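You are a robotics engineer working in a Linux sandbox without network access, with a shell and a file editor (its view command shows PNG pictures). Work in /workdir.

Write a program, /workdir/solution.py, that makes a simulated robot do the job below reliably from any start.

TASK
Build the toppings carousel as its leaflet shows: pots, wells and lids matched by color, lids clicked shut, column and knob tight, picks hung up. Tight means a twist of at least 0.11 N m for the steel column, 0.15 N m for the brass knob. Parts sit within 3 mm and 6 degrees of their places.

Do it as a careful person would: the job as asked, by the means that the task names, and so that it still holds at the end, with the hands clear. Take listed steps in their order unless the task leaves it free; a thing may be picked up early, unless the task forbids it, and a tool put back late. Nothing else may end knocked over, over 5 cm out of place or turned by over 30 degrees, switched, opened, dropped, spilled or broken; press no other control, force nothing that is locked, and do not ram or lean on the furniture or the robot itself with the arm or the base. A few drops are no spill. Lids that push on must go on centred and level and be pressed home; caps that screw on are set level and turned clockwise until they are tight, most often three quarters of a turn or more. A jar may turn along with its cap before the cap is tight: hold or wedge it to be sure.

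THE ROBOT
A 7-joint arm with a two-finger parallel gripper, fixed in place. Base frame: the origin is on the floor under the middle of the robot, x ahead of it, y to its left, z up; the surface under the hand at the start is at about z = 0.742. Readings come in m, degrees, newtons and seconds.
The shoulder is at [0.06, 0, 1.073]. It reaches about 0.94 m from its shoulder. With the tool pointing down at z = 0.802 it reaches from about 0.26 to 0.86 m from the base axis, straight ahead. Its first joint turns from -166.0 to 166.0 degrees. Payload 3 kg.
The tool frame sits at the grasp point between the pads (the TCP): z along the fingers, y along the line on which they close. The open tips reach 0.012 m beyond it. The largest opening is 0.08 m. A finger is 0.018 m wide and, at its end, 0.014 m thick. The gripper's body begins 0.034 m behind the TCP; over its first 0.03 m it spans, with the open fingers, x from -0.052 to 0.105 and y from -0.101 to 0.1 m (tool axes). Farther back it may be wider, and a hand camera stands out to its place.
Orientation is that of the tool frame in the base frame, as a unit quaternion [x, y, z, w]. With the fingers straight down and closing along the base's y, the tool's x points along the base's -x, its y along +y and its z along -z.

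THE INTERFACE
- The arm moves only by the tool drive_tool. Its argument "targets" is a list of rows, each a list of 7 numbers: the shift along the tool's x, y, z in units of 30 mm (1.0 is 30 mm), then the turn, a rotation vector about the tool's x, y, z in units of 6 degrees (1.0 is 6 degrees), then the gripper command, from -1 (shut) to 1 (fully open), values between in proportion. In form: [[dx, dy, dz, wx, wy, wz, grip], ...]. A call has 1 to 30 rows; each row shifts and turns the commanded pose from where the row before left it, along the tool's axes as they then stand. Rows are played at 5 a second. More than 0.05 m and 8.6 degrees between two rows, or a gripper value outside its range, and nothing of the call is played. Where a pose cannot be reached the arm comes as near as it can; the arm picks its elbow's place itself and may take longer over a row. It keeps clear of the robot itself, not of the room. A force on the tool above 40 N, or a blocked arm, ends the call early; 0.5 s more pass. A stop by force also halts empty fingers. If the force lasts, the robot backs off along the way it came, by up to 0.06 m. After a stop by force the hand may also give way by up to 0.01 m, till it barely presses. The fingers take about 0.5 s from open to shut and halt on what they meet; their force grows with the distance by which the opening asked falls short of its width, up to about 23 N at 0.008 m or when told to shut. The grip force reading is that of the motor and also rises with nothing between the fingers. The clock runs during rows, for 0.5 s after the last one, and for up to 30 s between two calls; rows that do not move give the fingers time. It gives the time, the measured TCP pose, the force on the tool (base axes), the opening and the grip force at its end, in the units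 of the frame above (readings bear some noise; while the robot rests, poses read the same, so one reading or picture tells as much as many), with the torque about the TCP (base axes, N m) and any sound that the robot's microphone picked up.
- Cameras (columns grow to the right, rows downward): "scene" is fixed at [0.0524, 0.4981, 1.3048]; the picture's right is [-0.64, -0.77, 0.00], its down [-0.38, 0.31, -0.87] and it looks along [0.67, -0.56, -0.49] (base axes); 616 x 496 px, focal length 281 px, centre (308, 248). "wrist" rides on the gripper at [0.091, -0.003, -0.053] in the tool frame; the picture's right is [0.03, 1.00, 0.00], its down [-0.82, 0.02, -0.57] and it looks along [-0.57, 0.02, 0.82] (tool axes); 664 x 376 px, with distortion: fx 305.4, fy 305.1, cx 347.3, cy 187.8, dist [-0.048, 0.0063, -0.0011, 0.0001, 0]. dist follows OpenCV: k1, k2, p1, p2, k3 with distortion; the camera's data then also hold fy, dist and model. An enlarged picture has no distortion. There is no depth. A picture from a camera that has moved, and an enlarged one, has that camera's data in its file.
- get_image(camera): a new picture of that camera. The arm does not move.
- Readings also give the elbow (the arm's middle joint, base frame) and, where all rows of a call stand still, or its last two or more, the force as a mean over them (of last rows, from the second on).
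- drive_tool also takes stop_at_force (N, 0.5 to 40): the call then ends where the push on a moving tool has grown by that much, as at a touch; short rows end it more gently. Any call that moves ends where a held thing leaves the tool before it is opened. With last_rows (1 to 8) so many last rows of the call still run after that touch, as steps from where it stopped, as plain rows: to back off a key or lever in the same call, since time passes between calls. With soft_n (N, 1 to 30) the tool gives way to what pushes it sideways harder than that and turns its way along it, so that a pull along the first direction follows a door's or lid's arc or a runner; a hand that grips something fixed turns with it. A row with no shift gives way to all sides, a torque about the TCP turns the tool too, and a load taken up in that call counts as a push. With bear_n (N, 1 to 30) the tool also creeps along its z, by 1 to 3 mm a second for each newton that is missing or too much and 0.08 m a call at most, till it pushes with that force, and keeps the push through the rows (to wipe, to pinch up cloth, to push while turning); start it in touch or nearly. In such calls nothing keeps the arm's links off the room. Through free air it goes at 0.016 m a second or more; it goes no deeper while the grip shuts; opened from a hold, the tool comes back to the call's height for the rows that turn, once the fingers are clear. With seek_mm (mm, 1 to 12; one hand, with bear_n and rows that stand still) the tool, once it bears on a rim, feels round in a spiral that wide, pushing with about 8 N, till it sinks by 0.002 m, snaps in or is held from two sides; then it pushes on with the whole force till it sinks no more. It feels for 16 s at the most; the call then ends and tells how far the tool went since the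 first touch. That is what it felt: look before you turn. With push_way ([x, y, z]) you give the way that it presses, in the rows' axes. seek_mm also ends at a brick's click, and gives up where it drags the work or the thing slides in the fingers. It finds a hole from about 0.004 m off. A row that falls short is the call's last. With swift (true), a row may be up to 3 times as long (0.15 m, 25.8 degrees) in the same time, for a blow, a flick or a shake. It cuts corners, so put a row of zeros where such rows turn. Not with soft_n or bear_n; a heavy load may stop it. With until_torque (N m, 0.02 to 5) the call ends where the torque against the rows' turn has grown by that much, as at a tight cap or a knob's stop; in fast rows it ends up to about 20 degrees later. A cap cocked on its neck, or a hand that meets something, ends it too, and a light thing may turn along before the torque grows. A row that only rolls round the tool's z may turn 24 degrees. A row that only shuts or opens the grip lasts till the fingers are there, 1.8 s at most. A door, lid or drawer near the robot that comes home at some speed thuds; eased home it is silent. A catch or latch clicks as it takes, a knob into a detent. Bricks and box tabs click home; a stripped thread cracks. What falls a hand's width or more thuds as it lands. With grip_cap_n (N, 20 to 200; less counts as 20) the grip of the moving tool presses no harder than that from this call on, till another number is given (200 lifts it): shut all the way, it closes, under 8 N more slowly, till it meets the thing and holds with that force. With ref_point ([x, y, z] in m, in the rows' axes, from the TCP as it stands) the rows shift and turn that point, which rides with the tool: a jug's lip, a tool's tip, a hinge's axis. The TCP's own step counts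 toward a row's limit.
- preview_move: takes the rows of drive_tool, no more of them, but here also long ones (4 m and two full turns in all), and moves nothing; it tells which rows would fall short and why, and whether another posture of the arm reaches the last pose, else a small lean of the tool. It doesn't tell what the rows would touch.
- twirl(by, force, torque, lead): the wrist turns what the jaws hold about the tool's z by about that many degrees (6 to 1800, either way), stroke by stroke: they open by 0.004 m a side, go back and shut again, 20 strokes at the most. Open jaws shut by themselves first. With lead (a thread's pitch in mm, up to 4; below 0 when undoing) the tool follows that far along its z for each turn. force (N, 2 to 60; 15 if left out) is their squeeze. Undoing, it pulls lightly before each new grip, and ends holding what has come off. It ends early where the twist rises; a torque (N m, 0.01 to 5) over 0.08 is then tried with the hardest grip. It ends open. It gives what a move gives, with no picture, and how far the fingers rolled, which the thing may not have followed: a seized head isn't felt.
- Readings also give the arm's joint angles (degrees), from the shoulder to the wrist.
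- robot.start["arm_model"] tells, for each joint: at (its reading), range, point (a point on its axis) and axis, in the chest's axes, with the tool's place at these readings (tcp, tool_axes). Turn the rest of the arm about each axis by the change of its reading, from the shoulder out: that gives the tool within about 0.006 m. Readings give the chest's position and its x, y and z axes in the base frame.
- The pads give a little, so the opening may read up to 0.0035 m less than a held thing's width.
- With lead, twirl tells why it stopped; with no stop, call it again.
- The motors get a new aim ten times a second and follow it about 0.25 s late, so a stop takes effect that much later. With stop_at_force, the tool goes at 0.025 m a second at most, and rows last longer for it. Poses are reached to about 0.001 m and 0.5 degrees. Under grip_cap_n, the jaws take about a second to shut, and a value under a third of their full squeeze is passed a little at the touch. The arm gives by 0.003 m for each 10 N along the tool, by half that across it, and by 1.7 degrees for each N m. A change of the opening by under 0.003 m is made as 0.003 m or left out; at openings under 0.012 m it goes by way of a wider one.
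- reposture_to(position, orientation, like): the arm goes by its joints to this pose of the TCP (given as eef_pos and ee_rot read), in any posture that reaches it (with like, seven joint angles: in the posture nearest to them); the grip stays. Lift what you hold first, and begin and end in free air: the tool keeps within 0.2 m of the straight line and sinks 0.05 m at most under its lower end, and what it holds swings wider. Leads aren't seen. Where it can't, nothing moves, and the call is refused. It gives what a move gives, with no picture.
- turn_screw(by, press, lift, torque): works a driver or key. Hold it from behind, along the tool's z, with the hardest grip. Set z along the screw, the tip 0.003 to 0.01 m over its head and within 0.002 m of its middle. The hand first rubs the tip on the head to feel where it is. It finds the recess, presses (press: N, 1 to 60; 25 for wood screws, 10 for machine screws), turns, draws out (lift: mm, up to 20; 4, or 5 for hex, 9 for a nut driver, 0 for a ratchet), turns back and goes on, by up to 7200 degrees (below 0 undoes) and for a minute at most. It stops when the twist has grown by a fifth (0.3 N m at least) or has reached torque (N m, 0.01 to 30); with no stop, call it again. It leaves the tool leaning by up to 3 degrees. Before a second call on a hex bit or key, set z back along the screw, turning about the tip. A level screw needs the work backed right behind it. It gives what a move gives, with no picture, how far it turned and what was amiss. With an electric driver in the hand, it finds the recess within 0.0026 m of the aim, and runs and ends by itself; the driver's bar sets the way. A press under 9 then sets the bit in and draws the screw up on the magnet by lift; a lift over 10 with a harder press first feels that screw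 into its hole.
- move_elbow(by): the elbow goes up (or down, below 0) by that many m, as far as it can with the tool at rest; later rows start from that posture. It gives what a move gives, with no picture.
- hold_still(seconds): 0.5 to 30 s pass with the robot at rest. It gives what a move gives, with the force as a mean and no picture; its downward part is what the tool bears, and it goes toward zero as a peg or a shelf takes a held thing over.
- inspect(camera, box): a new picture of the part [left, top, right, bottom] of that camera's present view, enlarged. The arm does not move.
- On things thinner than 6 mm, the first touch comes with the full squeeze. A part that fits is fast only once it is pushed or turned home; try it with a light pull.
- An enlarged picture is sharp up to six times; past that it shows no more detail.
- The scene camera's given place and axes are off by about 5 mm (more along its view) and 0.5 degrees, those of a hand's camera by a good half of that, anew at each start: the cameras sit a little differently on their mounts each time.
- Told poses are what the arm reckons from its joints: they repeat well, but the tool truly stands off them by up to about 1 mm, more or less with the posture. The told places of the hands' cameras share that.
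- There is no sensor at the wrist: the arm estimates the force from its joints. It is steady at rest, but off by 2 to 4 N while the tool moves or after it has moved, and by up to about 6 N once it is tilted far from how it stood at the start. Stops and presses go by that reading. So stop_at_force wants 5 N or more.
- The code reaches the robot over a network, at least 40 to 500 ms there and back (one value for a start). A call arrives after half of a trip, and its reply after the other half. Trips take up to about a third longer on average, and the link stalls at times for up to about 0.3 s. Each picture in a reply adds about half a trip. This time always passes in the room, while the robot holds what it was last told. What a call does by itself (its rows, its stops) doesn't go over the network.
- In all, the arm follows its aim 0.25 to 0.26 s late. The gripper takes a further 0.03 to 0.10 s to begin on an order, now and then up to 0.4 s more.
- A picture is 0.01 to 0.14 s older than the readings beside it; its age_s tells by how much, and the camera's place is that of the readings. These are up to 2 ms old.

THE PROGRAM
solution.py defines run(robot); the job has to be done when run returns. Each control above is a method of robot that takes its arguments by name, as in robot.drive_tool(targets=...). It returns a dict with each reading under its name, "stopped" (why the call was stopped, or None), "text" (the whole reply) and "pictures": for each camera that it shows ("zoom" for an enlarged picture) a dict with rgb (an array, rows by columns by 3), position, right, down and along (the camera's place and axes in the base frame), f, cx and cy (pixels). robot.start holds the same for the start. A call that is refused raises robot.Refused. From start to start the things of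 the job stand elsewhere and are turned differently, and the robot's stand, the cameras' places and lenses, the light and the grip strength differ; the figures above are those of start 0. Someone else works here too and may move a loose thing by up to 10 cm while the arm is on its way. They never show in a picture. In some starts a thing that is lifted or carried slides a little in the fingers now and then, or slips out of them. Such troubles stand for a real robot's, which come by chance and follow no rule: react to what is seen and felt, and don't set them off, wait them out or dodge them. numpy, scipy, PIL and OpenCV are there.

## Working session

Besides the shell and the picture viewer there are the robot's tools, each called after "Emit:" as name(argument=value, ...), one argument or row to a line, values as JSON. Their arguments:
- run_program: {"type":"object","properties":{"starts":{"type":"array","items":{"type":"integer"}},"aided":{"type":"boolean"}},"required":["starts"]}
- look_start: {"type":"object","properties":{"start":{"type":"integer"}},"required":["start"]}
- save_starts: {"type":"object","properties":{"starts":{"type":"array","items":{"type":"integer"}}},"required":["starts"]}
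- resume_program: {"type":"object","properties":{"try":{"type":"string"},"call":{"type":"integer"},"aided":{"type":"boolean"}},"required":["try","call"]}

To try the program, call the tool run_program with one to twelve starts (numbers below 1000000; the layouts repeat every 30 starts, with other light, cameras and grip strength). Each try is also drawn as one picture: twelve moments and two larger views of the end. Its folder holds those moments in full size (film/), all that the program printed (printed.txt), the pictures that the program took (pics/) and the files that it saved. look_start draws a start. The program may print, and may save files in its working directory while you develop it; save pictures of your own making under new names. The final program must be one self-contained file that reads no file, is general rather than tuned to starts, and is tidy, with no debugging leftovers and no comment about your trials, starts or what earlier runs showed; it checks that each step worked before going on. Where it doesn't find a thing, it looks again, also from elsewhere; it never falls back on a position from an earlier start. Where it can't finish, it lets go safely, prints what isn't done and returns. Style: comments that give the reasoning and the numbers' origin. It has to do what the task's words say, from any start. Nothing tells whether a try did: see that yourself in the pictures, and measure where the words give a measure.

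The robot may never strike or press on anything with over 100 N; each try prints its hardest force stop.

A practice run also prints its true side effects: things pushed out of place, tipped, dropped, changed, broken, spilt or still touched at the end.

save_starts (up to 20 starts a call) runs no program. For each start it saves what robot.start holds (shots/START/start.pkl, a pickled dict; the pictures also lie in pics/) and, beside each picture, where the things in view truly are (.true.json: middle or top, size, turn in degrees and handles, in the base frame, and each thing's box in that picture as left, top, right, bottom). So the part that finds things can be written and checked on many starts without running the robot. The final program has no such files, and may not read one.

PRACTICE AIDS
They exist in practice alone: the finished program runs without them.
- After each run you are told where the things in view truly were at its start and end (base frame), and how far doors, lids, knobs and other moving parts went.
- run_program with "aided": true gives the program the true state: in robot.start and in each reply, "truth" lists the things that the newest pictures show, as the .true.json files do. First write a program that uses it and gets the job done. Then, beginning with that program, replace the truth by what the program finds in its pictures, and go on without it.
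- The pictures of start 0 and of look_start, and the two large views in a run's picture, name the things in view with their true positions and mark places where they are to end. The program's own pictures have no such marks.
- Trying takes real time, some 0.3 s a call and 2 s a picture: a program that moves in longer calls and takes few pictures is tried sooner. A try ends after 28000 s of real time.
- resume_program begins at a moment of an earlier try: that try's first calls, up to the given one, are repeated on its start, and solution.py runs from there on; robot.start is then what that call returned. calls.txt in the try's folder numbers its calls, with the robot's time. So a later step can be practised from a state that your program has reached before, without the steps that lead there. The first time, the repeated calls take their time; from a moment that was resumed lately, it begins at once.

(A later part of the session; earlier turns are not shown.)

```bash
cd /workdir && cat src/p7_job.py; cat dev/mk.sh dev/t_log.py dev/lg.sh dev/sum.py
```

```text
# ---------------------------------------------------------------- the job

class Builder(Hands):
    """Puts the parts together."""

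    def __init__(self, robot):
        super().__init__(robot)
        self.built = ["base"]
        self.slots = {}     # name: number of its well or hole
        self.seated = None  # the part that is in its place, but not yet fast or checked
        self.doubts = []    # what could not be confirmed

    # ---- the carousel as it stands

    def home(self, name):
        """Where a part belongs, as the part that bears it now stands."""
        bearer, height = self.parts[bearer_of(name)], SEATS[kind_of(name)].height
        foot = bearer.mark(self.slots[name], height) if name in self.slots else bearer.up(height)
        return Body(kind_of(name), foot, np.eye(3), self.scale)

    def track(self, name, reach=0.012):
        """Measures a built part, and lets the others follow it. Tells whether it was seen."""
        body = self.sight(name, self.parts[name], reach)
        if body:
            self.parts[name] = body
        if body and body.kind != "pot":
            self.parts["base"] = replace(self.parts["base"], foot=at_height(body.foot, self.table))
            for rider in self.built[1:]:
                self.parts[rider] = replace(self.parts[rider], foot=self.home(rider).foot)
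        return body is not None

    def find_carousel(self, point, yaw=0.0):
        """Faces a point of the carousel and measures its place; it may have been pushed."""
        name = "turntable" if "turntable" in self.built else "base"
        offset = point - self.parts[name].foot
        for side in (None, 0, -90, 90):
            if side is not None:
                self.face(self.parts[name].middle, 0.38, side)
                self.track(name, 0.12)
            self.face(self.parts[name].foot + offset, 0.26, yaw)
            if self.track(name):
                if side is not None and name == "turntable":
                    self.read_wells()
                    self.track(name)
                return
        raise Trouble("the carousel is not to be seen")

    def read_wells(self):
        """Tells the wells apart by the coloured rings round them."""
        view, turntable = self.last_view, self.parts["turntable"]
        ring = np.array([heading(angle) for angle in range(0, 360, 10)]) * 24.7 * MM * self.scale
        votes = np.array([[view.read(view.painted[colour], turntable.mark(k, 13.8) + ring).mean()
                           for k in range(5)] for colour in HUES])
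        self.slots.update(zip(POTS, linear_sum_assignment(-votes)[1]))

    def sits_right(self, name):
        """Looks whether a part is in its place, from a second side if need be."""
        self.arm.opening = WIDEST
        yaw = wrapped(yaw_of(self.arm.axes) - bearing(self.arm.tcp))
        for side in (yaw, yaw - 90 * np.sign(yaw)):
            self.find_carousel(self.home(name).middle, side)
            home = self.home(name)
            body = self.sight(name, replace(home, kind=home.kind.replace("pick", "handle")),
                              0.006, least=0.55)
            if body and apart(body.foot, home.foot) < 3 * MM:
                self.parts[name] = replace(body, kind=home.kind)
                return True
        return False

    # ---- fetching

    def clear_ground(self):
        """Moves aside the parts that the turntable would cover or put out of the hand's reach."""
        rim = SHAPES["turntable"].radius * self.scale
        for name in ORDER[2:-3]:
            body = self.parts.get(name)
            if body:
                need = max(body.radius + 0.015, 0.052 * (body.height < 0.04))  # the hand's plug
                if apart(body.foot, self.parts["base"].foot) < rim + need:
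                    self.take(name)
                    self.put_down()

    def drag_turntable(self):
        """Draws the turntable nearer, with the shut fingers in its nearest well."""
        arm, turntable = self.arm, self.parts["turntable"]
        k = min(range(5), key=lambda k: apart(turntable.mark(k, 0)))
        way = bearing(turntable.foot)
        axes = attitude(way, 22)
        arm.jaws(0)
        self.travel(turntable.mark(k, 6.3) + UP * 0.09, axes)
        self.remeasure("turntable")
        tcp = self.parts["turntable"].mark(k, 6.3) + UP * 0.016 - heading(way) * 0.005
        self.drive(arm.move(tcp + UP * 0.015, axes))
        arm.feel(tcp, axes, 3 * MM)
        arm.feel(arm.aim[0] - heading(way) * 0.05, axes, 5 * MM, force=15)
        self.drive(arm.move(arm.aim[0] + heading(way) * 0.004, axes))
        self.drive(arm.move(arm.aim[0] + UP * 0.06, axes))
        self.lose("turntable")

    def choose_way_in(self, name):
        """(merit, yaw, height at which to let go) for bringing the held part to its place.
        A pick takes whichever free hole leaves most room, and may be let go early."""
        seat, opening = SEATS[kind_of(name)], self.opening_for(self.load, LOOSE)
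        choices = [(self.slots.get(name), seat.short)]
        if name in PICKS:
            free = set(range(3)) - {self.slots[pick] for pick in PICKS if pick in self.built}
            choices = [(hole, short) for short in (0, 10, 20) for hole in free]
        offers = []
        for slot, short in choices:
            if name in PICKS:
                self.slots[name] = slot
            foot = self.home(name).up(short)
            offers.append((*self.choose_yaw(lambda yaw: self.carrying(foot, yaw), opening),
                           short, slot))
            if max(offers)[0] > AMPLE:
                break
        merit, yaw, short, slot = max(offers)
        if name in PICKS:
            self.slots[name] = slot
        return merit, yaw, short

    def fetch(self, name):
        """Takes a part, and takes it anew till it is held so that it can go into its place."""
        for enough in (MM, MM, SCANT, SCANT, SCANT):
            if not self.held:
                if name not in self.parts:
                    self.seek(name)
                try:
                    self.take(name)
                except Unreachable:
                    if name != "turntable":
                        raise
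                    self.drag_turntable()
                    continue
            # A thread is started by rolling the wrist, so it has to lie on the tool's axis.
            if name in PICKS or self.slant < (4 if name in TWISTS else 45):
                if self.choose_way_in(name)[0] > enough:
                    return
            self.put_down()
        raise Trouble(f"no room to bring the {name} to its place")

    # ---- fitting

    def missing(self, name):
        """How far the held part still is over its place, in mm of the outlines."""
        foot = self.arm.tcp + self.arm.axes @ self.load.foot
        return self.home(name).local(foot)[2] / MM

    def line_up(self, name):
        """Brings the held part just over the mouth of its place. Its bearer is measured from
        this very posture of the arm, so that the arm's own error drops out."""
        _, yaw, short = self.choose_way_in(name)
        mouth = SEATS[kind_of(name)].mouth
        self.travel(*self.carrying(self.home(name).up(mouth + 45), yaw))
        # The turntable fills the camera's view; its base was measured just before.
        if name != "turntable" and not self.track(bearer_of(name)):
            raise Trouble(f"the {bearer_of(name)} is not where it was")
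        self.check_load()
        for gap in (15, 5, 5):
            self.drive(self.arm.settle(*self.carrying(self.home(name).up(mouth + gap), yaw)))
            if not self.check_load() and gap < 10:
                break
        return yaw, short

    def thread_catches(self, foot, yaw):
        """Gives the held part a quarter turn on its stud, and tries it with a light pull."""
        arm = self.arm
        foot = at_height(foot, (arm.tcp + arm.axes @ self.load.foot)[2] - 0.7 * MM)
        self.drive(arm.follow([self.carrying(foot, yaw - turn) for turn in range(0, 92, 7)], 0.01))
        before = arm.tcp
        self.drive(arm.move(before + UP * 3 * MM, pace=MM))  # 10 N at most, as the arm gives
        caught = arm.tcp[2] - before[2] < 1.3 * MM
        arm.feel(before - UP * 2 * MM)
        return caught

    def insert(self, name):
        """Lowers the held part into its place by touch. Where it meets a rim it taps round in
        growing circles; rubbing round would swing it in the fingers."""
        arm, seat = self.arm, SEATS[kind_of(name)]
        yaw, short = self.line_up(name)
        hovers = short >= 10  # it is let go before it lands
        centre, taps, lowest = np.zeros(3), list(TAPS), seat.mouth
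        while taps:
            aside = centre + turned(UP * yaw) @ taps.pop(0)
            home = self.home(name).shifted(aside)
            if aside.any():
                rise = max(self.missing(name), seat.mouth * (name in TWISTS)) + 2
                self.drive(arm.move(arm.aim[0] + UP * (rise - self.missing(name)) * MM))
                self.drive(arm.settle(*self.carrying(home.up(rise), yaw)))
            arm.feel(*self.carrying(home.up(short if hovers else short - 7), yaw))
            self.drive()
            if abs(self.missing(name) - short) > 2.5:
                self.check_load()
            left = self.missing(name)
            if left < short - 5 and not hovers:
                raise Trouble(f"the {name} met no seat")
            if name in TWISTS:
                if left < short + 3 and self.thread_catches(home.foot, yaw):
                    return
            elif left < short + 2.5 or (left < seat.slides and len(taps) < len(TAPS) - 2):
                return
            if left < lowest - 3:
                centre, taps, lowest = aside, list(TAPS[1:]), left
        raise Trouble(f"the {name} does not go in")

    def click_shut(self, name):
        """Presses the lid's middle with the shut fingers, by steps of 5 N, till it clicks.
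        The stiffest lid takes about 25 N (task text)."""
        arm = self.arm
        top = self.home(name).up(13) + UP * TIP
        yaw = self.choose_yaw(lambda yaw: (top + UP * 0.01, attitude(yaw)), 0)[1]
        arm.jaws(0)
        self.travel(top + UP * 0.01, attitude(yaw))
        arm.feel(top - UP * 0.005)
        # A lid that stands high is cocked, and pressing would not mend that.
        for _ in range(12 * (arm.tcp[2] < top[2] + 4 * MM)):
            if "snap" in arm.heard or arm.reply["wrist_force"][2] > 32:
                break
            arm.move(arm.aim[0] - UP * 1.5 * MM, pace=MM)
        self.drive(arm.move(top + UP * 0.02))
        if "snap" not in arm.heard:
            self.seated = None
            raise Trouble(f"the {name} did not click")

    def borne_twist(self, body):
        """Turns on with the full grip. Gives the twist that the part bore: the drop of the
        reading as the jaws open, which the friction of the arm's joints has no part in."""
        arm = self.arm
        arm.jaws(0)
        self.drive(arm.move(arm.aim[0], arm.aim[1] @ turned(UP * 7)))
        loaded = arm.twist()
        arm.jaws(self.opening_for(body, LOOSE))
        return loaded - arm.twist()

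    def screw_tight(self, name):
        """Screws a started part down till it bears clearly more than the twist asked."""
        arm, body, obstacles = self.arm, self.parts[name], self.obstacles(name)

        def merit(yaw):  # the strokes of twirl roll the wrist by some 130 degrees
            return min(self.merit(obstacles, *self.grasp_pose(body, yaw - turn, 0),
                                  self.opening_for(body)) for turn in range(0, 131, 26))

        self.grip(name, max(bearing(body.foot) + np.arange(15, 190, 15), key=merit), 0)
        axes, hard_rounds = arm.aim[1], 0
        for _ in range(6):
            before = arm.tcp
            stopped = arm.note(self.robot.twirl(by=360 if hard_rounds else 1080, force=30,
                                                torque=TWISTS[name] + 0.05, lead=PITCH))
            arm.opening = self.opening_for(body, LOOSE)
            self.parts[name] = self.parts[name].shifted(UP * (arm.tcp - before)[2])
            if "hold nothing" in str(stopped):
                raise Trouble(f"the fingers lost the {name}")
            # A weak grip slips before twirl stops, so near the seat the twist is measured anyway.
            if self.home(name).local(self.parts[name].foot)[2] < (5 if stopped else 3.5) * MM:
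                self.drive(arm.move(arm.aim[0], axes))
                twists = []
                while len(twists) < 2 or len(twists) < 10 and max(twists) > 0.05:
                    twists.append(self.borne_twist(body))
                    if twists[-1] > 1.15 * TWISTS[name]:
                        return
                hard_rounds += max(twists) > 0.75 * TWISTS[name]
                if hard_rounds == 2:
                    return self.doubts.append(f"the {name} bore only {max(twists):.2f} N m")
        raise Trouble(f"the {name} does not get tight")

    def mount(self, name):
        """One step of the leaflet. After a mishap it goes on from where things stand."""
        if self.seated != name:
            if name == "turntable":
                self.clear_ground()
            self.fetch(name)
            self.arm.heard = ""
            self.insert(name)
            self.seated = name
            self.release()
        if kind_of(name) == "lid" and "snap" not in self.arm.heard:
            self.click_shut(name)
        if name in TWISTS:
            self.screw_tight(name)
        if not self.sits_right(name):
            self.lose(name)
            raise Trouble(f"the {name} does not sit right")
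        if name == "turntable":
            self.read_wells()
        self.built.append(name)

    # ---- mishaps

    def recover(self, name, attempt):
        """Frees the hand, and finds out how the carousel stands."""
        arm = self.arm
        arm.stay(3)
        if self.load and arm.width < 3 * MM:
            self.last_at[self.held], self.held, self.load = arm.tcp, None, None
        stuck = arm.feel(arm.aim[0] + UP * 0.06, pace=5 * MM, force=10) > 0.01
        if self.load and stuck:  # pulling harder would lift the carousel
            self.release()
        elif self.load and (self.held not in PICKS or attempt > 1):  # for a fresh grip
            self.check_load()
            self.put_down()
        base = self.parts["base"]
        self.find_carousel(base.middle)
        if not self.held and name not in self.parts:
            near = apart(self.last_at[name], base.foot) < 0.1
            near &= name not in PICKS or name in self.slots
            self.seated = name if near and self.sits_right(name) else None  # it may have fallen in

    def build(self):
        self.take_stock()
        for name in ORDER:
            for attempt in range(TRIES):
                try:
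                    if attempt:
                        self.recover(name, attempt)
                    self.mount(name)
                    break
                except (Trouble, self.robot.Refused) as trouble:
                    print(f"Mishap: {trouble}.")
            else:
                raise Trouble(f"the {name} failed {TRIES} times")

    def stand_clear(self):
        """Ends with empty fingers, high over the table."""
        arm = self.arm
        arm.feel(arm.aim[0] + UP * 0.06, pace=5 * MM, force=10)
        if self.load:
            self.put_down()
        arm.jaws(WIDEST)
        self.travel(SHOULDER + heading(bearing(arm.tcp)) * 0.4 + UP * (self.table + 0.33),
                    attitude(bearing(arm.tcp)), or_higher=True)


def run(robot):
    builder = Builder(robot)
    for stage in (builder.build, builder.stand_clear):
        try:
            stage()
        except (Trouble, robot.Refused) as trouble:
            print(f"Stopped: {trouble}.")
    left = [name for name in ORDER if name not in builder.built]
    print(f"Not done: {', '.join(left + builder.doubts)}." if left or builder.doubts else
          "The carousel is built.")
# usage: mk.sh [stop name] [extra tail]
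cd /workdir; (cat src/p*.py | grep -v '#DEV'; echo "STOP='$1'"; cat dev/t_log.py $2) > solution.py; python3 -c "import solution" && python3 -m pyflakes solution.py 2>/dev/null | head


# ======== DEV logging
import pickle, traceback
np.set_printoptions(precision=1, suppress=True, linewidth=200)
_K={'base':'carousel base','ring':'brass ring','turntable':'bamboo turntable','hanger':'pick hanger','pick':'fruit pick','column':'steel column','knob':'brass knob'}
class D: truth=[]; n=0; t=0; out=[]; views=[]; stop=globals().get('STOP'); b=None
def L(*a): D.out.append('%4d '%D.t+' '.join(str(x) for x in a))
def _near(name,body):
    n=_K.get(kind_of(name)) or name.replace(' pot',' topping pot').replace(' lid',' pot lid')
    c=[t for t in D.truth if t['name']==n]
    return min(c,key=lambda t:np.linalg.norm(t['centre']-body.middle)) if c else None
def _tru(name,body):
    t=_near(name,body)
    if not t: return ''
    return 'err%s tilt %s/%.1f yaw %s'%(turned(-UP*yaw_of(D.b.arm.axes))@(body.middle-t['centre'])*1000,t.get('tilt'),body.tilt,t.get('yaw'))
def _shot(tag,v,b,others=(),extra=None):
    im=(255*(v.rgb/255.)**.75).astype(np.uint8)
    for p in v.edges(b,others)[1]:
        if abs(p).max()<1e4: cv2.circle(im,(int(p[0]*16),int(p[1]*16)),16,(0,255,0),-1,cv2.LINE_AA,4)
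    D.n+=1; D.views.append(dict(n=D.n,tag=tag,over=cv2.imencode('.jpg',im[::-1,::-1,::-1])[1],raw=cv2.imencode('.jpg',v.rgb,[1,97])[1],told=v.told,axes=v.told_axes,f=v.f,c=v.centre,hand=v.hand,mount=v.camera.mount,white=v.camera.white,body=(b.kind,b.foot,b.axes,b.scale),others=[(o.kind,o.foot,o.axes,o.scale) for o in others],extra=extra)); return '#%d'%D.n
class _R:
    def __init__(s,r): s.r=r; s.start=r.start; s.Refused=r.Refused; s.k=0
    def __getattr__(s,n):
        def f(**k):
            r=getattr(s.r,n)(**k); s.k+=1; D.t=r.get('time_s',D.t)
            if r.get('truth') and n in('inspect','get_image'): D.truth=r['truth']
            st=str(r.get('stopped') or '')
            if n not in('inspect','get_image','hold_still') and (n!='drive_tool' or st or r.get('heard') or abs(np.array(r['wrist_force'])).max()>9):
                L('   c%d'%s.k,n if n!='drive_tool' else '',k.get('stop_at_force',''),np.array(r['eef_pos'])*1000,'w%.1f'%(r['width']*1000),'F',np.array(r['wrist_force']),'touch' if 'as was asked' in st else st[:70],r.get('heard') or '',r.get('fingers rolled') or '')
            return r
        return f
def _wrap(cls,n,after):
    f=getattr(cls,n)
    def g(s,*a,**k):
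        r=f(s,*a,**k); after(s,r,*a,**k); return r
    setattr(cls,n,g)
_wrap(Arm,'view',lambda s,r,*a,**k:setattr(D,'view',r))
_wrap(Builder,'__init__',lambda s,r,*a:setattr(D,'b',s))
def _s(s,r,name,body,*a,**k):
    o=s.others(name)+([s.load.from_frame(s.arm.tcp,s.arm.axes)] if s.load else []); b=r or body
    L('  sight',name,_shot(name,D.view,b,o),'NONE' if r is None else '','sup %.2f'%D.view.support(b,o),'moved',(b.foot-body.foot)[:2]*1000,'d%.0f'%(1000*np.linalg.norm(D.view.eye-b.middle)),_tru(name,b))
_wrap(Bench,'sight',_s)
def _c(s,r,*a):
    L('  take' if a else '  load',s.held,_shot('load',D.view,s.load),'SLID %.1f'%(np.linalg.norm(s.load.skin-D.load.skin,axis=1).max()*1000) if r else '','sup %.2f'%D.view.support(s.load),s.load.foot*1000,'ax %.1f'%np.degrees(np.arctan2(s.load.axis[0],-s.load.axis[2])),_tru(s.held,s.load.from_frame(s.arm.tcp,s.arm.axes)) if not a else 'sc %.3f'%(s.load.scale/s.scale)); D.load=s.load
_wrap(Hands,'check_load',_c); _wrap(Hands,'take',_c)
def _f(s,r,tcp,axes=None,*a,**k):
    b=D.b
    if b.held and axes is not None and not k and b.held==ORDER[len(b.built)-1]: L('  missing %.1f'%b.missing(b.held),'off',(turned(-UP*yaw_of(s.axes))@(s.tcp+s.axes@b.load.foot-b.home(b.held).foot))[:2]*1000)
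_wrap(Arm,'feel',_f)
_wrap(Builder,'thread_catches',lambda s,r,*a:L('NOTE','caught' if r else 'free'))
_wrap(Builder,'borne_twist',lambda s,r,*a:L('NOTE','T%.2f'%r))
_wrap(Builder,'drag_turntable',lambda s,r,*a:L('NOTE','drag'))
_wrap(Builder,'choose_way_in',lambda s,r,*a:L('  way %.1f'%(r[0]*1000),r[1:]))
_wrap(Hands,'choose_rest',lambda s,r,*a:L('NOTE','put-%s%d'%(s.held.split()[-1],r[2])))
_wrap(Hands,'choose_grasp',lambda s,r,n:r[1] and L('NOTE','L%d'%r[1]))
_wrap(Bench,'calibrate',lambda s,r:L('cal',s.arm.camera.mount*[1e3,1e3,1e3,1,1,1],'table %.4f scale %.3f'%(s.table,s.scale),_tru('base',s.parts['base'])))
def _sv(s,r,views,names,near,*a):
    if len(names)<4:
        for n in names:
            t=_near(n,s.parts.get(n,s.parts['base']))
            L('SURVEY',n,*([s.parts[n].middle*1000,'tilt %.0f'%s.parts[n].tilt] if n in s.parts else ['not found']),'true',t and (t['centre'],t.get('tilt')),*[_shot('sv',v,s.parts.get(n,s.parts['base']),s.others(n),(n,near,s.table)) for v in views[:4]])
_wrap(Bench,'survey',_sv)
class _Stop(Exception): pass
def _state(s):
    pickle.dump(dict(parts={n:(o.kind,o.foot,o.axes,o.scale) for n,o in s.parts.items()},mount=s.arm.camera.mount,white=s.arm.camera.white,start=s.robot.start if s.robot.k<99 else None,**{k:getattr(s,k) for k in('table','scale','heights','top','clutter','built','slots','last_at')}),open('state%d.pkl'%len(s.built),'wb'))
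_wrap(Bench,'take_stock',lambda s,r:(L('STOCK call',s.robot.k),_state(s)))
def _m(s,r,name):
    if D.truth and len(s.built)%2:
        s.robot.get_image(camera='scene')
        for n,b in s.parts.items():
            t=_near(n,b)
            if t and np.linalg.norm(t['centre']-b.middle)>.006 and n not in PICKS: L('NOTE STALE',n,np.round((t['centre']-b.middle)*1000))
    L('DONE',name,'call',s.robot.k,'j',np.array(s.arm.reply['joint angles']).astype(int))
    if name in('column','purple pot','purple lid','knob'): _state(s)
    if name==D.stop: raise _Stop
_wrap(Builder,'mount',_m)
_print=print
def print(*a): L('>>>',*a); L('   j',np.array(D.b.arm.reply['joint angles']),D.b.arm.tcp*1000,D.b.arm.reply['text'][-160:].replace('\n','|') if 'short' in str(a) else '')
_run=run
def run(robot):
    try: _run(_R(robot))
    except _Stop: pass
    except Exception: print(traceback.format_exc()[-700:])
    _print(D.out[-2][-200:])
    open('log.txt','w').write('\n'.join(D.out)+'\n'); pickle.dump(D.views,open('views.pkl','wb'))
# lg.sh run t0 t1
awk -v a=$2 -v b=$3 '$1>=a && $1<=b' /workdir/runs/*$1/log.txt | sed 's/  */ /g; s/\[ /[/g' | cut -c1-${4:-150}
import sys,glob,re
for d in sorted(x for a in sys.argv[1:] for x in glob.glob(f'/workdir/runs/*{a}*/log.txt')):
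    out=[];cur=[]
    for l in open(d):
        w=l.split()
        if len(w)<2: continue
        if w[1]=='missing': cur.append('%.0f'%float(w[2]))
        elif 'SLID' in l: cur.append('S'+w[w.index('SLID')+1])
        elif ' twirl ' in l: cur.append('tw')
        elif w[1]=='>>>': cur.append('<%s %s>'%(w[0],' '.join(w[2:]).replace('Mishap: ','').replace('the ','').replace('is not where it was.','gone')[:44]))
        elif w[1]=='NOTE': cur.append(' '.join(w[2:]))
        elif 'NONE' in l: cur.append('none'+re.search(r'#\d+',l)[0])
        m=re.search(r' (thud|crack)',l)
        if m and w[1][0]=='c': cur.append(m[1])
        if w[1]=='DONE':
            if len(cur)>1: out.append(''.join(x[:3] for x in w[2:w.index('call')])+':'+','.join(cur))
            cur=[]
    print(d.split('/')[-2],' | '.join(out+[','.join(cur)]))
```

```bash
cd /workdir && cat src/p2_vision.py src/p3_table.py
```

```text
# ---------------------------------------------------------------- seeing

class Camera:
    """What is learnt about the hand camera; older pictures gain from it too."""

    def __init__(self):
        self.mount = np.zeros(6)  # shift and turn off its told place, in its own axes
        self.white = np.ones(3, np.float32)  # the grey table's colour, to undo the colour cast


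class View:
    """A picture without distortion, with the camera's place and the fingers' at the time."""

    def __init__(self, picture, camera, hand):
        self.rgb = np.asarray(picture["rgb"], np.uint8)
        self.told = np.asarray(picture["position"], float)
        self.told_axes = np.c_[picture["right"], picture["down"], picture["along"]]
        self.f = picture["f"]
        self.centre = np.array([picture["cx"], picture["cy"]]) - 0.5
        self.camera, self.hand = camera, hand
        self.fields = {}

    @property
    def eye(self):
        return self.told + self.told_axes @ self.camera.mount[:3]

    def project(self, points, change=0.0):
        mount = self.camera.mount + change
        axes = self.told_axes @ turned(mount[3:])
        q = (points - self.told - self.told_axes @ mount[:3]) @ axes
        return self.centre + self.f * q[..., :2] / np.maximum(q[..., 2:], 1e-3)

    def within(self, uv, border=3):
        (u, v), (rows, columns) = uv.T, self.rgb.shape[:2]
        return (u > border) & (v > border) & (u < columns - 1 - border) & (v < rows - 1 - border)

    def pixel(self, point):
        """Size of a pixel at that point."""
        return max((point - self.told) @ self.told_axes[:, 2], 0.02) / self.f

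    def read(self, layer, points, shifts=np.zeros(3)):
        """A layer's values where the points show, for each shift; zero outside the picture."""
        axes = self.told_axes @ turned(self.camera.mount[3:])
        x, y, z = (np.add.outer(shifts @ axis, (points - self.eye) @ axis) for axis in axes.T)
        z = self.f / np.maximum(z, 1e-3)
        columns, rows = (
            ((across * z + middle + 0.5) * (size / full) + 1).clip(0, size + 1).astype(int)
            for across, middle, size, full
            in zip((x, y), self.centre, layer.shape[::-1], self.rgb.shape[1::-1]))
        return np.pad(layer, 1)[rows, columns]

    @cached_property
    def soft(self):
        """Square roots, so that edges in the shade count about as much as those in the light."""
        return cv2.GaussianBlur(np.sqrt(self.rgb.astype(np.float32) + 8), (0, 0), 0.9)

    @staticmethod
    def slopes(image):
        """Squared slope per pixel as a complex number, its angle twice the slope's direction."""
        slope = cv2.Sobel(image, cv2.CV_32F, 1, 0) + 1j * cv2.Sobel(image, cv2.CV_32F, 0, 1)
        return (slope * slope).sum(2) / 64

    @cached_property
    def grain(self):
        """The slope that mere noise gives: most of any picture is plain surface."""
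        return float(np.sqrt(np.percentile(abs(self.slopes(self.soft))[::3, ::3], 35))) + 0.005

    def field(self, shrink):
        """Edge directions of the picture made smaller, of length 1 on any clear edge."""
        if shrink not in self.fields:
            image = cv2.resize(self.soft, None, fx=1 / shrink, fy=1 / shrink,
                               interpolation=cv2.INTER_AREA)
            slopes = self.slopes(image)
            self.fields[shrink] = slopes / (abs(slopes) + (0.1 + 1.5 * self.grain) ** 2)
        return self.fields[shrink]

    @cached_property
    def blurred(self):
        return cv2.GaussianBlur(self.rgb.astype(np.float32), (0, 0), 1.3) + 1

    @cached_property
    def hsv(self):
        return cv2.split(cv2.cvtColor(self.blurred / self.camera.white, cv2.COLOR_RGB2HSV))

    @cached_property
    def bare(self):
        """Where a whole picture shows bare table: wide grey stretches without an edge."""
        slope = np.sqrt(abs(self.slopes(np.log(self.blurred + 12))))
        plain = (slope < 0.025 + 3 * np.percentile(slope, 30)) & (self.hsv[1] < 0.22)
        labels, _ = ndimage.label(ndimage.binary_opening(plain, np.ones((5, 5))))
        return (np.bincount(labels.ravel())[labels] > 0.05 * labels.size) & (labels > 0)

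    @cached_property
    def painted(self):
        """For each paint, where the picture may show it."""
        hue, saturation, value = self.hsv
        level, pale = np.median(value), saturation < 0.25
        masks = {paint: ((hue - low) % 360 < high - low) & ~pale
                 for paint, (low, high) in HUES.items()}
        # Yellow, wood and brass burn out to white under a lamp.
        masks["yellow"] |= pale & (value > 1.2 * level) & ~self.bare
        return {**masks, "black": value < 0.45 * level,
                "grey": pale & (value < 1.1 * level) & ~self.bare}

    def wears(self, body, paint):
        """The share of the body's near side that has this paint. Tops tell less: they glare,
        and a pot's shows its topping."""
        way = angle_of(body.local(self.eye))
        side = [heading(way + angle) * body.shape.radius * 0.85 + UP * height * MM
                for angle in (-35, 0, 35) for height in np.linspace(*CORES[body.kind], 3)]
        return self.read(self.painted[paint], body.world(np.array(side))).mean()

    def covered(self, bodies):
        """Where these bodies show, with a border for their blurred edges."""
        mask = np.zeros(self.rgb.shape[:2], np.uint8)
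        for body in bodies:
            uv = self.project(body.skin)
            if self.within(uv).any():
                cv2.fillConvexPoly(mask, cv2.convexHull(uv.clip(-999, 1999).astype(np.int32)), 1)
        return cv2.dilate(mask, np.ones((11, 11), np.uint8)) > 0

    def shows(self, points):
        shown = self.within(self.project(points))
        shown[shown] = ~self.behind_fingers(points[shown])
        return shown

    def behind_fingers(self, points):
        tcp, axes, width = self.hand
        eye = (self.eye - tcp) @ axes
        ray = (points - self.eye) @ axes + 1e-9
        hidden = np.zeros(len(points), bool)
        for box in finger_boxes(width):
            cuts = (box[:, None] - eye) / ray
            enter, leave = cuts.min(0).max(1), cuts.max(0).min(1)
            hidden |= (enter < leave) & (enter < 1) & (leave > 0)
        return hidden

    def edges(self, body, others=()):
        """The body's edge points that nothing hides (own axes), their pixels and normals."""
        local, tangents = body.shape.edges(body.local(self.eye))
        points = body.world(local)
        sight = self.eye - points
        sight /= np.linalg.norm(sight, axis=1)[:, None]
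        shown = ~self.behind_fingers(points)
        for other in (body, *others):
            along = ((other.middle - points) * sight).sum(1)
            miss = np.linalg.norm(points + sight * along[:, None] - other.middle, axis=1)
            near = shown & (miss < other.bulk)
            if near.any():
                steps = along[near, None] + np.arange(-other.bulk, other.bulk, 1.5 * MM)
                ray = points[near, None] + sight[near, None] * steps[..., None]
                shown[near] = ~(other.shape.holds(other.local(ray)) & (steps > MM)).any(1)
        uv = self.project(points[shown])
        way = self.project(body.world(local + 1e-4 * tangents)[shown]) - uv
        way /= np.linalg.norm(way, axis=1)[:, None] + 1e-12
        return local[shown], uv, np.c_[-way[:, 1], way[:, 0]]

    def likeness(self, body, shifts, step, others=()):
        """For each shift, how well the body's edges run along the picture's (-1 to 1)."""
        local, _, normals = self.edges(body, others)
        if len(local) < 12:
            return np.zeros(len(shifts))
        some = slice(None, None, 1 + len(local) // 160)
        field = self.field(max(1, round(step / self.pixel(body.middle))))
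        found = self.read(field, body.world(local[some]), shifts)
        return (found @ (normals[some, 0] - 1j * normals[some, 1]) ** 2).real / found.shape[1]

    def match(self, body, others, reach):
        """Looks across each of the body's edges, up to `reach`, for an edge in the picture.

        Gives the points (own axes), the pixels found, the normals, and weights (0: none).
        """
        local, uv, normals = self.edges(body, others)
        keep = self.within(uv)
        local, uv, normals = local[keep], uv[keep], normals[keep]
        if not len(uv):
            return local, uv, normals, np.zeros(0)
        reach = max(reach / self.pixel(body.middle), 1.5)
        steps = np.arange(-int(2 * reach) - 3, int(2 * reach) + 4) / 2
        line = uv[:, None] + normals[:, None] * steps[:, None]
        beside = 1.5 * np.c_[normals[:, 1], -normals[:, 0]][:, None]
        left, right = (cv2.remap(self.soft, (line + side).astype(np.float32), None,
                                 cv2.INTER_CUBIC, borderMode=cv2.BORDER_REPLICATE)
                       for side in (beside, -beside))
        across = np.linalg.norm((left + right)[:, 4:] - (left + right)[:, :-4], axis=2) / 4
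        along = np.linalg.norm(left - right, axis=2)[:, 3:-3] / 3
        before, slope, after, steps = across[:, :-2], across[:, 1:-1], across[:, 2:], steps[3:-3]
        least = 0.03 + 1.5 * self.grain
        peaks = (slope >= before) & (slope > after) & (slope > least) & (along < 0.5 * slope)
        best = (peaks * np.sqrt(slope) * np.exp(-(steps / reach) ** 2)).argmax(1)
        pick = np.arange(len(uv)), best
        bend = np.minimum(before + after - 2 * slope, -1e-9)
        offset = steps[best] + np.clip((before - after) / bend / 4, -0.5, 0.5)[pick]
        weight = peaks[pick] * np.minimum(slope[pick] / (4 * least), 1)
        return local, uv + normals * offset[:, None], normals, weight

    def support(self, body, others=(), crosswise=False):
        """The share of the body's edges that the picture shows within a pixel or 0.6 mm.
        With `crosswise`, only edges that run across the picture count."""
        local, found, normals, weight = self.match(body, others, 0.7 * MM)
        miss = np.linalg.norm(self.project(body.world(local)) - found, axis=1)
        near = np.exp(-(miss / max(1.2, 0.6 * MM / self.pixel(body.middle))) ** 4) * (weight > 0)
        if crosswise:
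            near = near[abs(normals[:, 1]) > 0.6]
        return float(near.sum() / max(len(near), 10 if crosswise else 30))

    def offset(self, body, moved):
        """How far, at most, the edges of the moved body show beside the body's."""
        local, uv, normals = self.edges(body)
        across = ((self.project(moved.world(local)) - uv) * normals).sum(1)[self.within(uv)]
        return abs(across).max(initial=0) * self.pixel(body.middle)


def nudged(body, change):
    """The body shifted (0-2), turned about its middle (3-5) and grown (6)."""
    grown = replace(body, scale=body.scale * (1 + change[6]))
    return grown.swung(turned(change[3:6]), body.middle).shifted(change[:3])


def fit(views, body, others=(), shift=(4, 4, 0), turn=None, size=0.0, mount=False,
        reaches=(2, 1.2, 0.7, 0.5)):
    """Moves the body till its edges lie on those in the views, by robust least squares.

    `shift` (mm), `turn` and `size` say how far it may be off (0: not at all); `reaches` (mm)
    how far to look for edges in each round. With `mount`, the camera's seat is fitted too.
    """
    if turn is None:
        turn = 0, 0, 10 * (body.shape.count > 1 or 20 < body.tilt < 160)
    doubt = np.r_[np.array(shift) * MM, turn, size,
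                  np.repeat([4 * MM, 0.3], 3) * mount]  # the seat's error: task text
    units = np.diag(doubt)[doubt > 0]
    amounts = np.zeros(len(units))
    camera = views[0].camera
    seat = camera.mount
    for reach in reaches:
        now = nudged(body, amounts @ units)
        matches = [view.match(now, others, reach * MM) for view in views]
        # An edge is good to 0.7 pixels or 0.15 mm; neighbours err alike, so six count as one.
        noises = [max(0.7, 0.15 * MM / view.pixel(now.middle)) for view in views]
        weight = np.concatenate([match[3] for match in matches]) / 6

        def misses(amounts):
            change = amounts @ units
            moved, off = nudged(body, change), seat + change[7:] - camera.mount
            return np.concatenate([
                ((view.project(moved.world(local), off) - found) * normals).sum(1) / noise
                for view, noise, (local, found, normals, _) in zip(views, noises, matches)])

        miss, probes = misses(amounts), np.eye(len(units))
        slope = np.array([misses(amounts + 1e-3 * probe) - miss for probe in probes]).T / 1e-3
        step = np.zeros(len(units))
        for _ in range(6):
            trust = weight / (1 + ((miss + slope @ step) / (2.5 * reach)) ** 2)
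            step = -np.linalg.solve(slope.T * trust @ slope + probes,
                                    slope.T * trust @ miss + amounts)
        amounts = amounts + step
        camera.mount = seat + (amounts @ units)[7:]
    return nudged(body, amounts @ units)


def snap(views, bodies, shifts, step, others=()):
    """Of these bodies, each tried at all shifts (`step` apart), the one most like the views."""
    scores = np.mean([[view.likeness(body, shifts, step, others) for body in bodies]
                      for view in views], 0)
    which, where = np.unravel_index(scores.argmax(), scores.shape)
    return bodies[which].shifted(shifts[where]), scores.max()


def slid(view, load, others=()):
    """A held body as the view shows it: unmoved, slid along its axis, or swung between the pads.

    Only crosswise edges tell, as the camera sits in the plane in which it can move. Light and
    background alone shift them by up to 1.5 mm, so the simpler story wins unless it clearly fails.
    """
    swings = [load.swung(turned([0, angle, 0]), load.pivot) for angle in range(-30, 31, 3)]
    along = np.outer(np.arange(-15, 15.5, 0.5) * MM, load.axis)
    for bodies, turn in (([load], 0.2), (swings, 3)):
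        guess = fit([view], snap([view], bodies, along, MM, others)[0], others,
                    shift=(0.5, 0.2, 1), turn=(0.3, turn, 0.3))
        new, old = (view.support(body, others, crosswise=True) for body in (guess, load))
        if new > old + 0.25 and view.offset(load, guess) > 1.5 * MM:
            load = guess
    return load


def spins(body, step=1.5 * MM):
    """The body in all turns about its axis that put its wells or holes `step` apart."""
    if body.shape.count == 1:
        return [body]
    half = 180 / body.shape.count
    return [body.spun(a) for a in np.arange(-half, half, np.degrees(step / body.shape.offset))]


# ---------------------------------------------------------------- searching the table

CELL = 5 * MM
PLAN = np.stack(np.meshgrid(np.arange(-0.3, 1.1, CELL), np.arange(-1.0, 1.0, CELL), [0.0],
                            indexing="ij"), -1)[:, :, 0]  # all that the hand may come near


def distances(point):
    return np.hypot(PLAN[..., 0] - point[0], PLAN[..., 1] - point[1])


OUT = distances(SHOULDER)


def core_of(body):
    return np.array([body.up(height) for height in np.linspace(*CORES[body.kind], 3)])


class Survey:
    """Whole pictures from several places, laid over a plan of the table."""

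    def __init__(self, views, table):
        self.views, self.table = views, table
        self.bare_masks = [ndimage.binary_dilation(view.bare, iterations=2) for view in views]
        share = self.share(self.bare_masks, [table], OUT < 1.1)
        self.seen, self.bare = share >= 0, share > 0.2
        labels, count = ndimage.label(share > 0.5)
        if not count:
            raise Trouble("no table in sight")
        cells = np.argwhere(labels == np.bincount(labels[labels > 0]).argmax())
        cells = cells[:, ::-1].astype(np.int32)
        top = cv2.fillConvexPoly(np.zeros(OUT.shape, np.uint8), cv2.convexHull(cells), 1)
        self.top = ndimage.binary_erosion(top, iterations=3)  # the table, without the floor

    def share(self, masks, heights, area):
        """How often the spots at those heights over each cell fall into their view's mask;
        -1 where no view shows them."""
        hits, seen = np.zeros((2, *OUT.shape))
        for z in heights:
            points = PLAN[area] + UP * z
            for view, mask in zip(self.views, masks):
                shown = view.shows(points)
                hits[area] += shown & view.read(mask, points)
                seen[area] += shown
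        return np.where(seen > 0, hits / np.maximum(seen, 1), -1)

    def blotches(self, paint, body, area, count):
        """The likeliest places for such a body: its paint shows there, with bare table about."""
        area = area & self.top & ndimage.binary_dilation(~self.bare, iterations=3)
        share = self.share([view.painted[paint] for view in self.views], core_of(body)[:, 2], area)
        heat = (ndimage.gaussian_filter(share.clip(0), 0.6 * body.radius / CELL)
                * ndimage.gaussian_filter(self.bare * 1.0, (body.radius + 0.02) / CELL) ** 0.5)
        peaks = area & (heat > 0.08) & (heat == ndimage.maximum_filter(heat, 9))
        return PLAN[peaks][np.argsort(-heat[peaks])[:count]]

    def candidates(self, paint, poses, area, count, step=2 * MM):
        """(score, body) for the best of these poses at each blotch, judged by its edges in the
        four nearest views that show it, and by its paint in all of them."""
        found, radius, core = [], poses[0].radius, core_of(poses[0])
        shifts = grid(0.008 + 0.45 * radius + apart(core[0], core[1]), step)
        for place in self.blotches(paint, poses[0], area, count):
            around = place + UP * core[1, 2] + grid(radius, 0.7 * radius)
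            views = sorted((view for view in self.views if view.shows(around).mean() > 0.7),
                           key=lambda view: np.linalg.norm(view.eye - around[0]))
            if views:
                bodies = [pose.shifted(at_height(place - core_of(pose)[1], 0)) for pose in poses]
                body, likeness = snap(views[:4], bodies, shifts, step)
                if likeness > 0.3:
                    body = fit(views[:4], body, reaches=(3, 2, 1))
                    edges = np.mean([view.support(body) for view in views[:4]])
                    worn = np.mean([view.wears(body, paint) for view in views])
                    doubt = 1 + 0.3 / len(views)
                    found.append((edges * min(0.3 + worn, 1) / doubt, body))
        return found

    def identify(self, poses, near, reach, known=()):
        """Finds the parts named in `poses` (name: lists of poses that are alike in height).
        The surest and nearest matches come first and keep the others off their ground."""
        area = (distances(near) < reach) & (OUT < 0.97)
        found, big = {}, [name for name in poses if name in ("base", "turntable")]
        for names in (big, [name for name in poses if name not in big]):
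            for body in (*known, *found.values()):  # the turntable's wells look like lids
                area = area & (distances(body.middle) > body.radius)
            offers = [(score * (1 - 0.3 * apart(body.middle, near)), name, body)
                      for name in names for group in poses[name]
                      for score, body in self.candidates(PAINTS[name], group, area,
                                                         5 if len(group) > 15 else 16)]
            self.offers = getattr(self, "offers", []) + offers  #DEV
            for score, name, body in sorted(offers, key=lambda offer: -offer[0]):
                if score > 0.3 and name not in found and all(
                        apart(body.middle, other.middle) > 0.9 * (body.radius + other.radius)
                        for other in found.values()):
                    found[name] = body
                    self.scores = {**getattr(self, "scores", {}), name: score}  #DEV
        return found

    def heights(self, bodies):
        """How high things stand on each cell, leaving out these bodies.

        A spot in the air is empty if bare table shows through it, or if most views have only
        the known bodies there. Things stand on the table, so the lowest empty spot counts.
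        """
        heights = np.zeros(OUT.shape)
        strange = [~(view.covered(bodies) | bare) for view, bare in zip(self.views, self.bare_masks)]
        solid = (self.top | (OUT > 0.7)) & ~self.bare
        for z in np.arange(0, 0.2, 0.01):
            solid &= self.share(strange, [self.table + z], solid) > 0.5
            solid &= self.share(self.bare_masks, [self.table + z], solid) <= 0.2
            heights[solid] = z + 0.005
        return heights
```

```bash
cd /workdir && sed -i "s/elif w\[1\]=='NOTE': cur/elif w[1]=='NOTE' and w[2]=='L15': pass\n        elif w[1]=='NOTE': cur/" dev/sum.py && python3 dev/sum.py 018_ | cut -c1-1100; grep -h -A1 'fell short' runs/018_*/log.txt | cut -c1-330 | head -24
```

```text
018_start64 tur:put-knob0,L22,S1.3,-0 | col:5,caught,tw,T0.00,T0.01,tw,T0.04,T0.28 | yelpot:none#60,<566 yellow pot gone>,-0 | kno:7,caught,tw,tw,T0.03,T-0.13,tw,T0.02,T0.01,tw,T0.20 | firpic:L30,-0 | secpic:L-40,<1404 arm fell short.>,thud,<1411 arm fell short.>,none#162,<1422 second pick gone>,L-40,<1475 arm fell short.>,thud,<1482 arm fell short.>,none#172,<1494 second pick gone>,L30,5,5,5 | L-40,<1605 arm fell short.>,L-40,none#192,<1622 third pick gone>,<1694 third pick is not to be seen.>,L-26,none#214,<1804 hanger gone>,<1809 no room to put third pick down.>,<1815 no room to put third pick down.>,<1820 no room to put third pick down.>,<1820 Stopped: third pick failed 7 times.>,<1824 Stopped: no room to put third pick down.>,<1824 Not done: third pick.>
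018_start70 rin:43,10 | tur:put-column0,put-pot0,put-lid0,-0,STALE purple pot [-55. -4. 1.] | col:6,caught,tw,T-0.02,T-0.02,tw,T0.04,T0.15 | redpot:-1,STALE purple pot [-55. -4. 1.] | grepot:-0,STALE purple pot [-56. -6. 1.] | purpot:none#78,<707 purple pot gone>,L12,-0 | kno:7,caught,tw,T0.02,T0.02,tw,T0.01,T-0.01,tw,T0.17 | secpic:L-22,-0 | thipic:L12,-0 | <1641 The carousel is built.>
018_start76 tur:put-column0,L30,10,S8.8,0 | col:5,caught,tw,T-0.03,T-0.02,tw,T0.18 | kno:8,caught,tw,tw,T-0.01,T-0.01,tw,T0.06,T0.08,T-0.04,T-0.04,T-0.02,T-0.00,T0.00,T0.01,T0.01,T-0.01,tw,T0.20 | <1395 The carousel is built.>
018_start80 rin:32,S2.3,12 | tur:put-pot0,-0 | col:4,caught,<232 arm fell short.>,tw,T-0.02,T-0.02,tw,T0.14 | blulid:none#89,<636 blue lid gone>,-2 | grelid:L30,-0 | purlid:S2.9,-2 | kno:6,caught,tw,T-0.01,T-0.00,tw,T0.21 | thipic:S5.5,49,49,49,49,49,49,49,49,S3.6,50,S6.6,-1 | <1311 The carousel is built.>
018_start85 tur:put-lid0,put-lid0,L-40,1 | col:5,caught,tw,T0.05,T-0.00,tw,T0.10,T0.19 | purlid:L22,0 | <947 no way to knob.>,<958 no way to knob.>,<966 no way to knob.>,<974 no way to knob.>,<982 no way to knob.>,<991 no way to knob.>,<999 no way to knob.>,<999 Stopped: knob failed 7 times.>,<1009 Not done: knob, first pick, second pick, thi>
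018_start86 rin:none#2,<110 ring gone>,10 | tur:put-column0,put-lid0,L12,-0 | col:4,caught,tw,T0.00,T-0.01,tw,T0.14 | <931 no way to knob.>,<942 no way to knob.>,<950 no way to knob.>,<959 no way to knob.>,<968 no way to knob.>,<977 no way to knob.>,<985 no way to knob.>,<985 Stopped: knob failed 7 times.>,<995 Not done: knob, first pick, second pick, thi>
018_start87 rin:36,S4.6,10 | tur:put-hanger0,L30,S2.8,8,S4.8,-1 | col:L22,put-column0,4,caught,<267 arm fell short.>,tw,T-0.03,T-0.04,tw,T0.17 | yelpot:S10.3,S1.0,1 | han:27,1 | kno:L12,put-knob0,8,caught,tw,tw,T0.08,T-0.02,T0.01,T0.02,T0.02,T0.18,none#154 | thipic:L12,-0 | <1323 The carousel is built.>
018_start88 tur:put-column0,put-pot0,put-lid0,put-knob0,L-40,<242 arm fell short.>,L-40,0 | col:5,caught,tw,T0.01,T-0.01,tw,T0.40 | yelpot:S1.2,S1.3,1 | kno:7,caught,tw,tw,T-0.02,T0.01,tw,T0.15,T0.15,T0.25 | <1430 The carousel is built.>
1404 >>> Mishap: the arm fell short.
1404    j [ 20.3  77.5 -57.1  25.2  25.7 116.7 -49.5] [746.8  -1.2 937.8] s)|joints allow a turn about the tool's z of: [170.0, -160.0]|chest position: [0.0, 0.0, 1.0731]|chest axes: [[1.0, 0.0, 0.0], [0.0, 1.0, 0.0], [0.0, 0.0, 1.0]]
--
1411 >>> Mishap: the arm fell short.
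1411    j [ 15.5  68.1 -29.3  26.3  -0.7 118.6 -46.2] [741.2  -2.  991. ] s)|joints allow a turn about the tool's z of: [170.0, -160.0]|chest position: [0.0, 0.0, 1.0731]|chest axes: [[1.0, 0.0, 0.0], [0.0, 1.0, 0.0], [0.0, 0.0, 1.0]]
--
1475 >>> Mishap: the arm fell short.
1475    j [  7.7  75.9 -36.2  25.    2.1 106.8 -57.2] [ 767.4 -125.1  921.5] s)|joints allow a turn about the tool's z of: [180.0, -150.0]|chest position: [0.0, 0.0, 1.0731]|chest axes: [[1.0, 0.0, 0.0], [0.0, 1.0, 0.0], [0.0, 0.0, 1.0]]
--
1482 >>> Mishap: the arm fell short.
1482    j [  7.2  70.3 -34.6  23.7  -1.3 111.9 -59.9] [ 761.5 -125.9  996.7] w a turn about the tool's z of: [180.0, -150.0]|chest position: [0.0, 0.0, 1.0731]|chest axes: [[1.0, 0.0001, 0.0], [-0.0001, 1.0, 0.0001], [0.0, -0.0001, 1.0]]
--
1605 >>> Mishap: the arm fell short.
1605    j [  1.5  70.4 -33.6  23.8  32.9 114.1   3.2] [762.3 -65.1 956. ] s)|joints allow a turn about the tool's z of: [110.0, -220.0]|chest position: [0.0, 0.0, 1.0731]|chest axes: [[1.0, 0.0, 0.0], [0.0, 1.0, 0.0], [0.0, 0.0, 1.0]]
--
 232 >>> Mishap: the arm fell short.
 232    j [  97.8   98.6 -102.5  129.1   88.8  105.2  118.7] [533.  161.1 937.4] )|joints allow a turn about the tool's z of: [0.0, -320.0]|chest position: [0.0001, -0.0, 1.073]|chest axes: [[1.0, 0.0, 0.0], [0.0, 1.0, 0.0], [0.0, 0.0, 1.0]]
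--
 267 >>> Mishap: the arm fell short.
 267    j [ 81.3  90.5 -98.8  92.9  90.4  99.1 118.7] [662.2 289.1 934.6] allow a turn about the tool's z of: [0.0, -320.0]|chest position: [-0.0001, -0.0, 1.0729]|chest axes: [[1.0, 0.0, -0.0001], [0.0, 1.0, 0.0], [0.0001, 0.0, 1.0]]
--
 242 >>> Mishap: the arm fell short.
 242    j [ 41.4  80.2  -3.8  26.6  -2.5  83.  -31.8] [659.7 481.3 796.8] ts allow a turn about the tool's z of: [150.0, -180.0]|chest position: [0.0001, -0.0001, 1.0729]|chest axes: [[1.0, 0.0, 0.0], [0.0, 1.0, 0.0], [0.0, 0.0, 1.0]]
```

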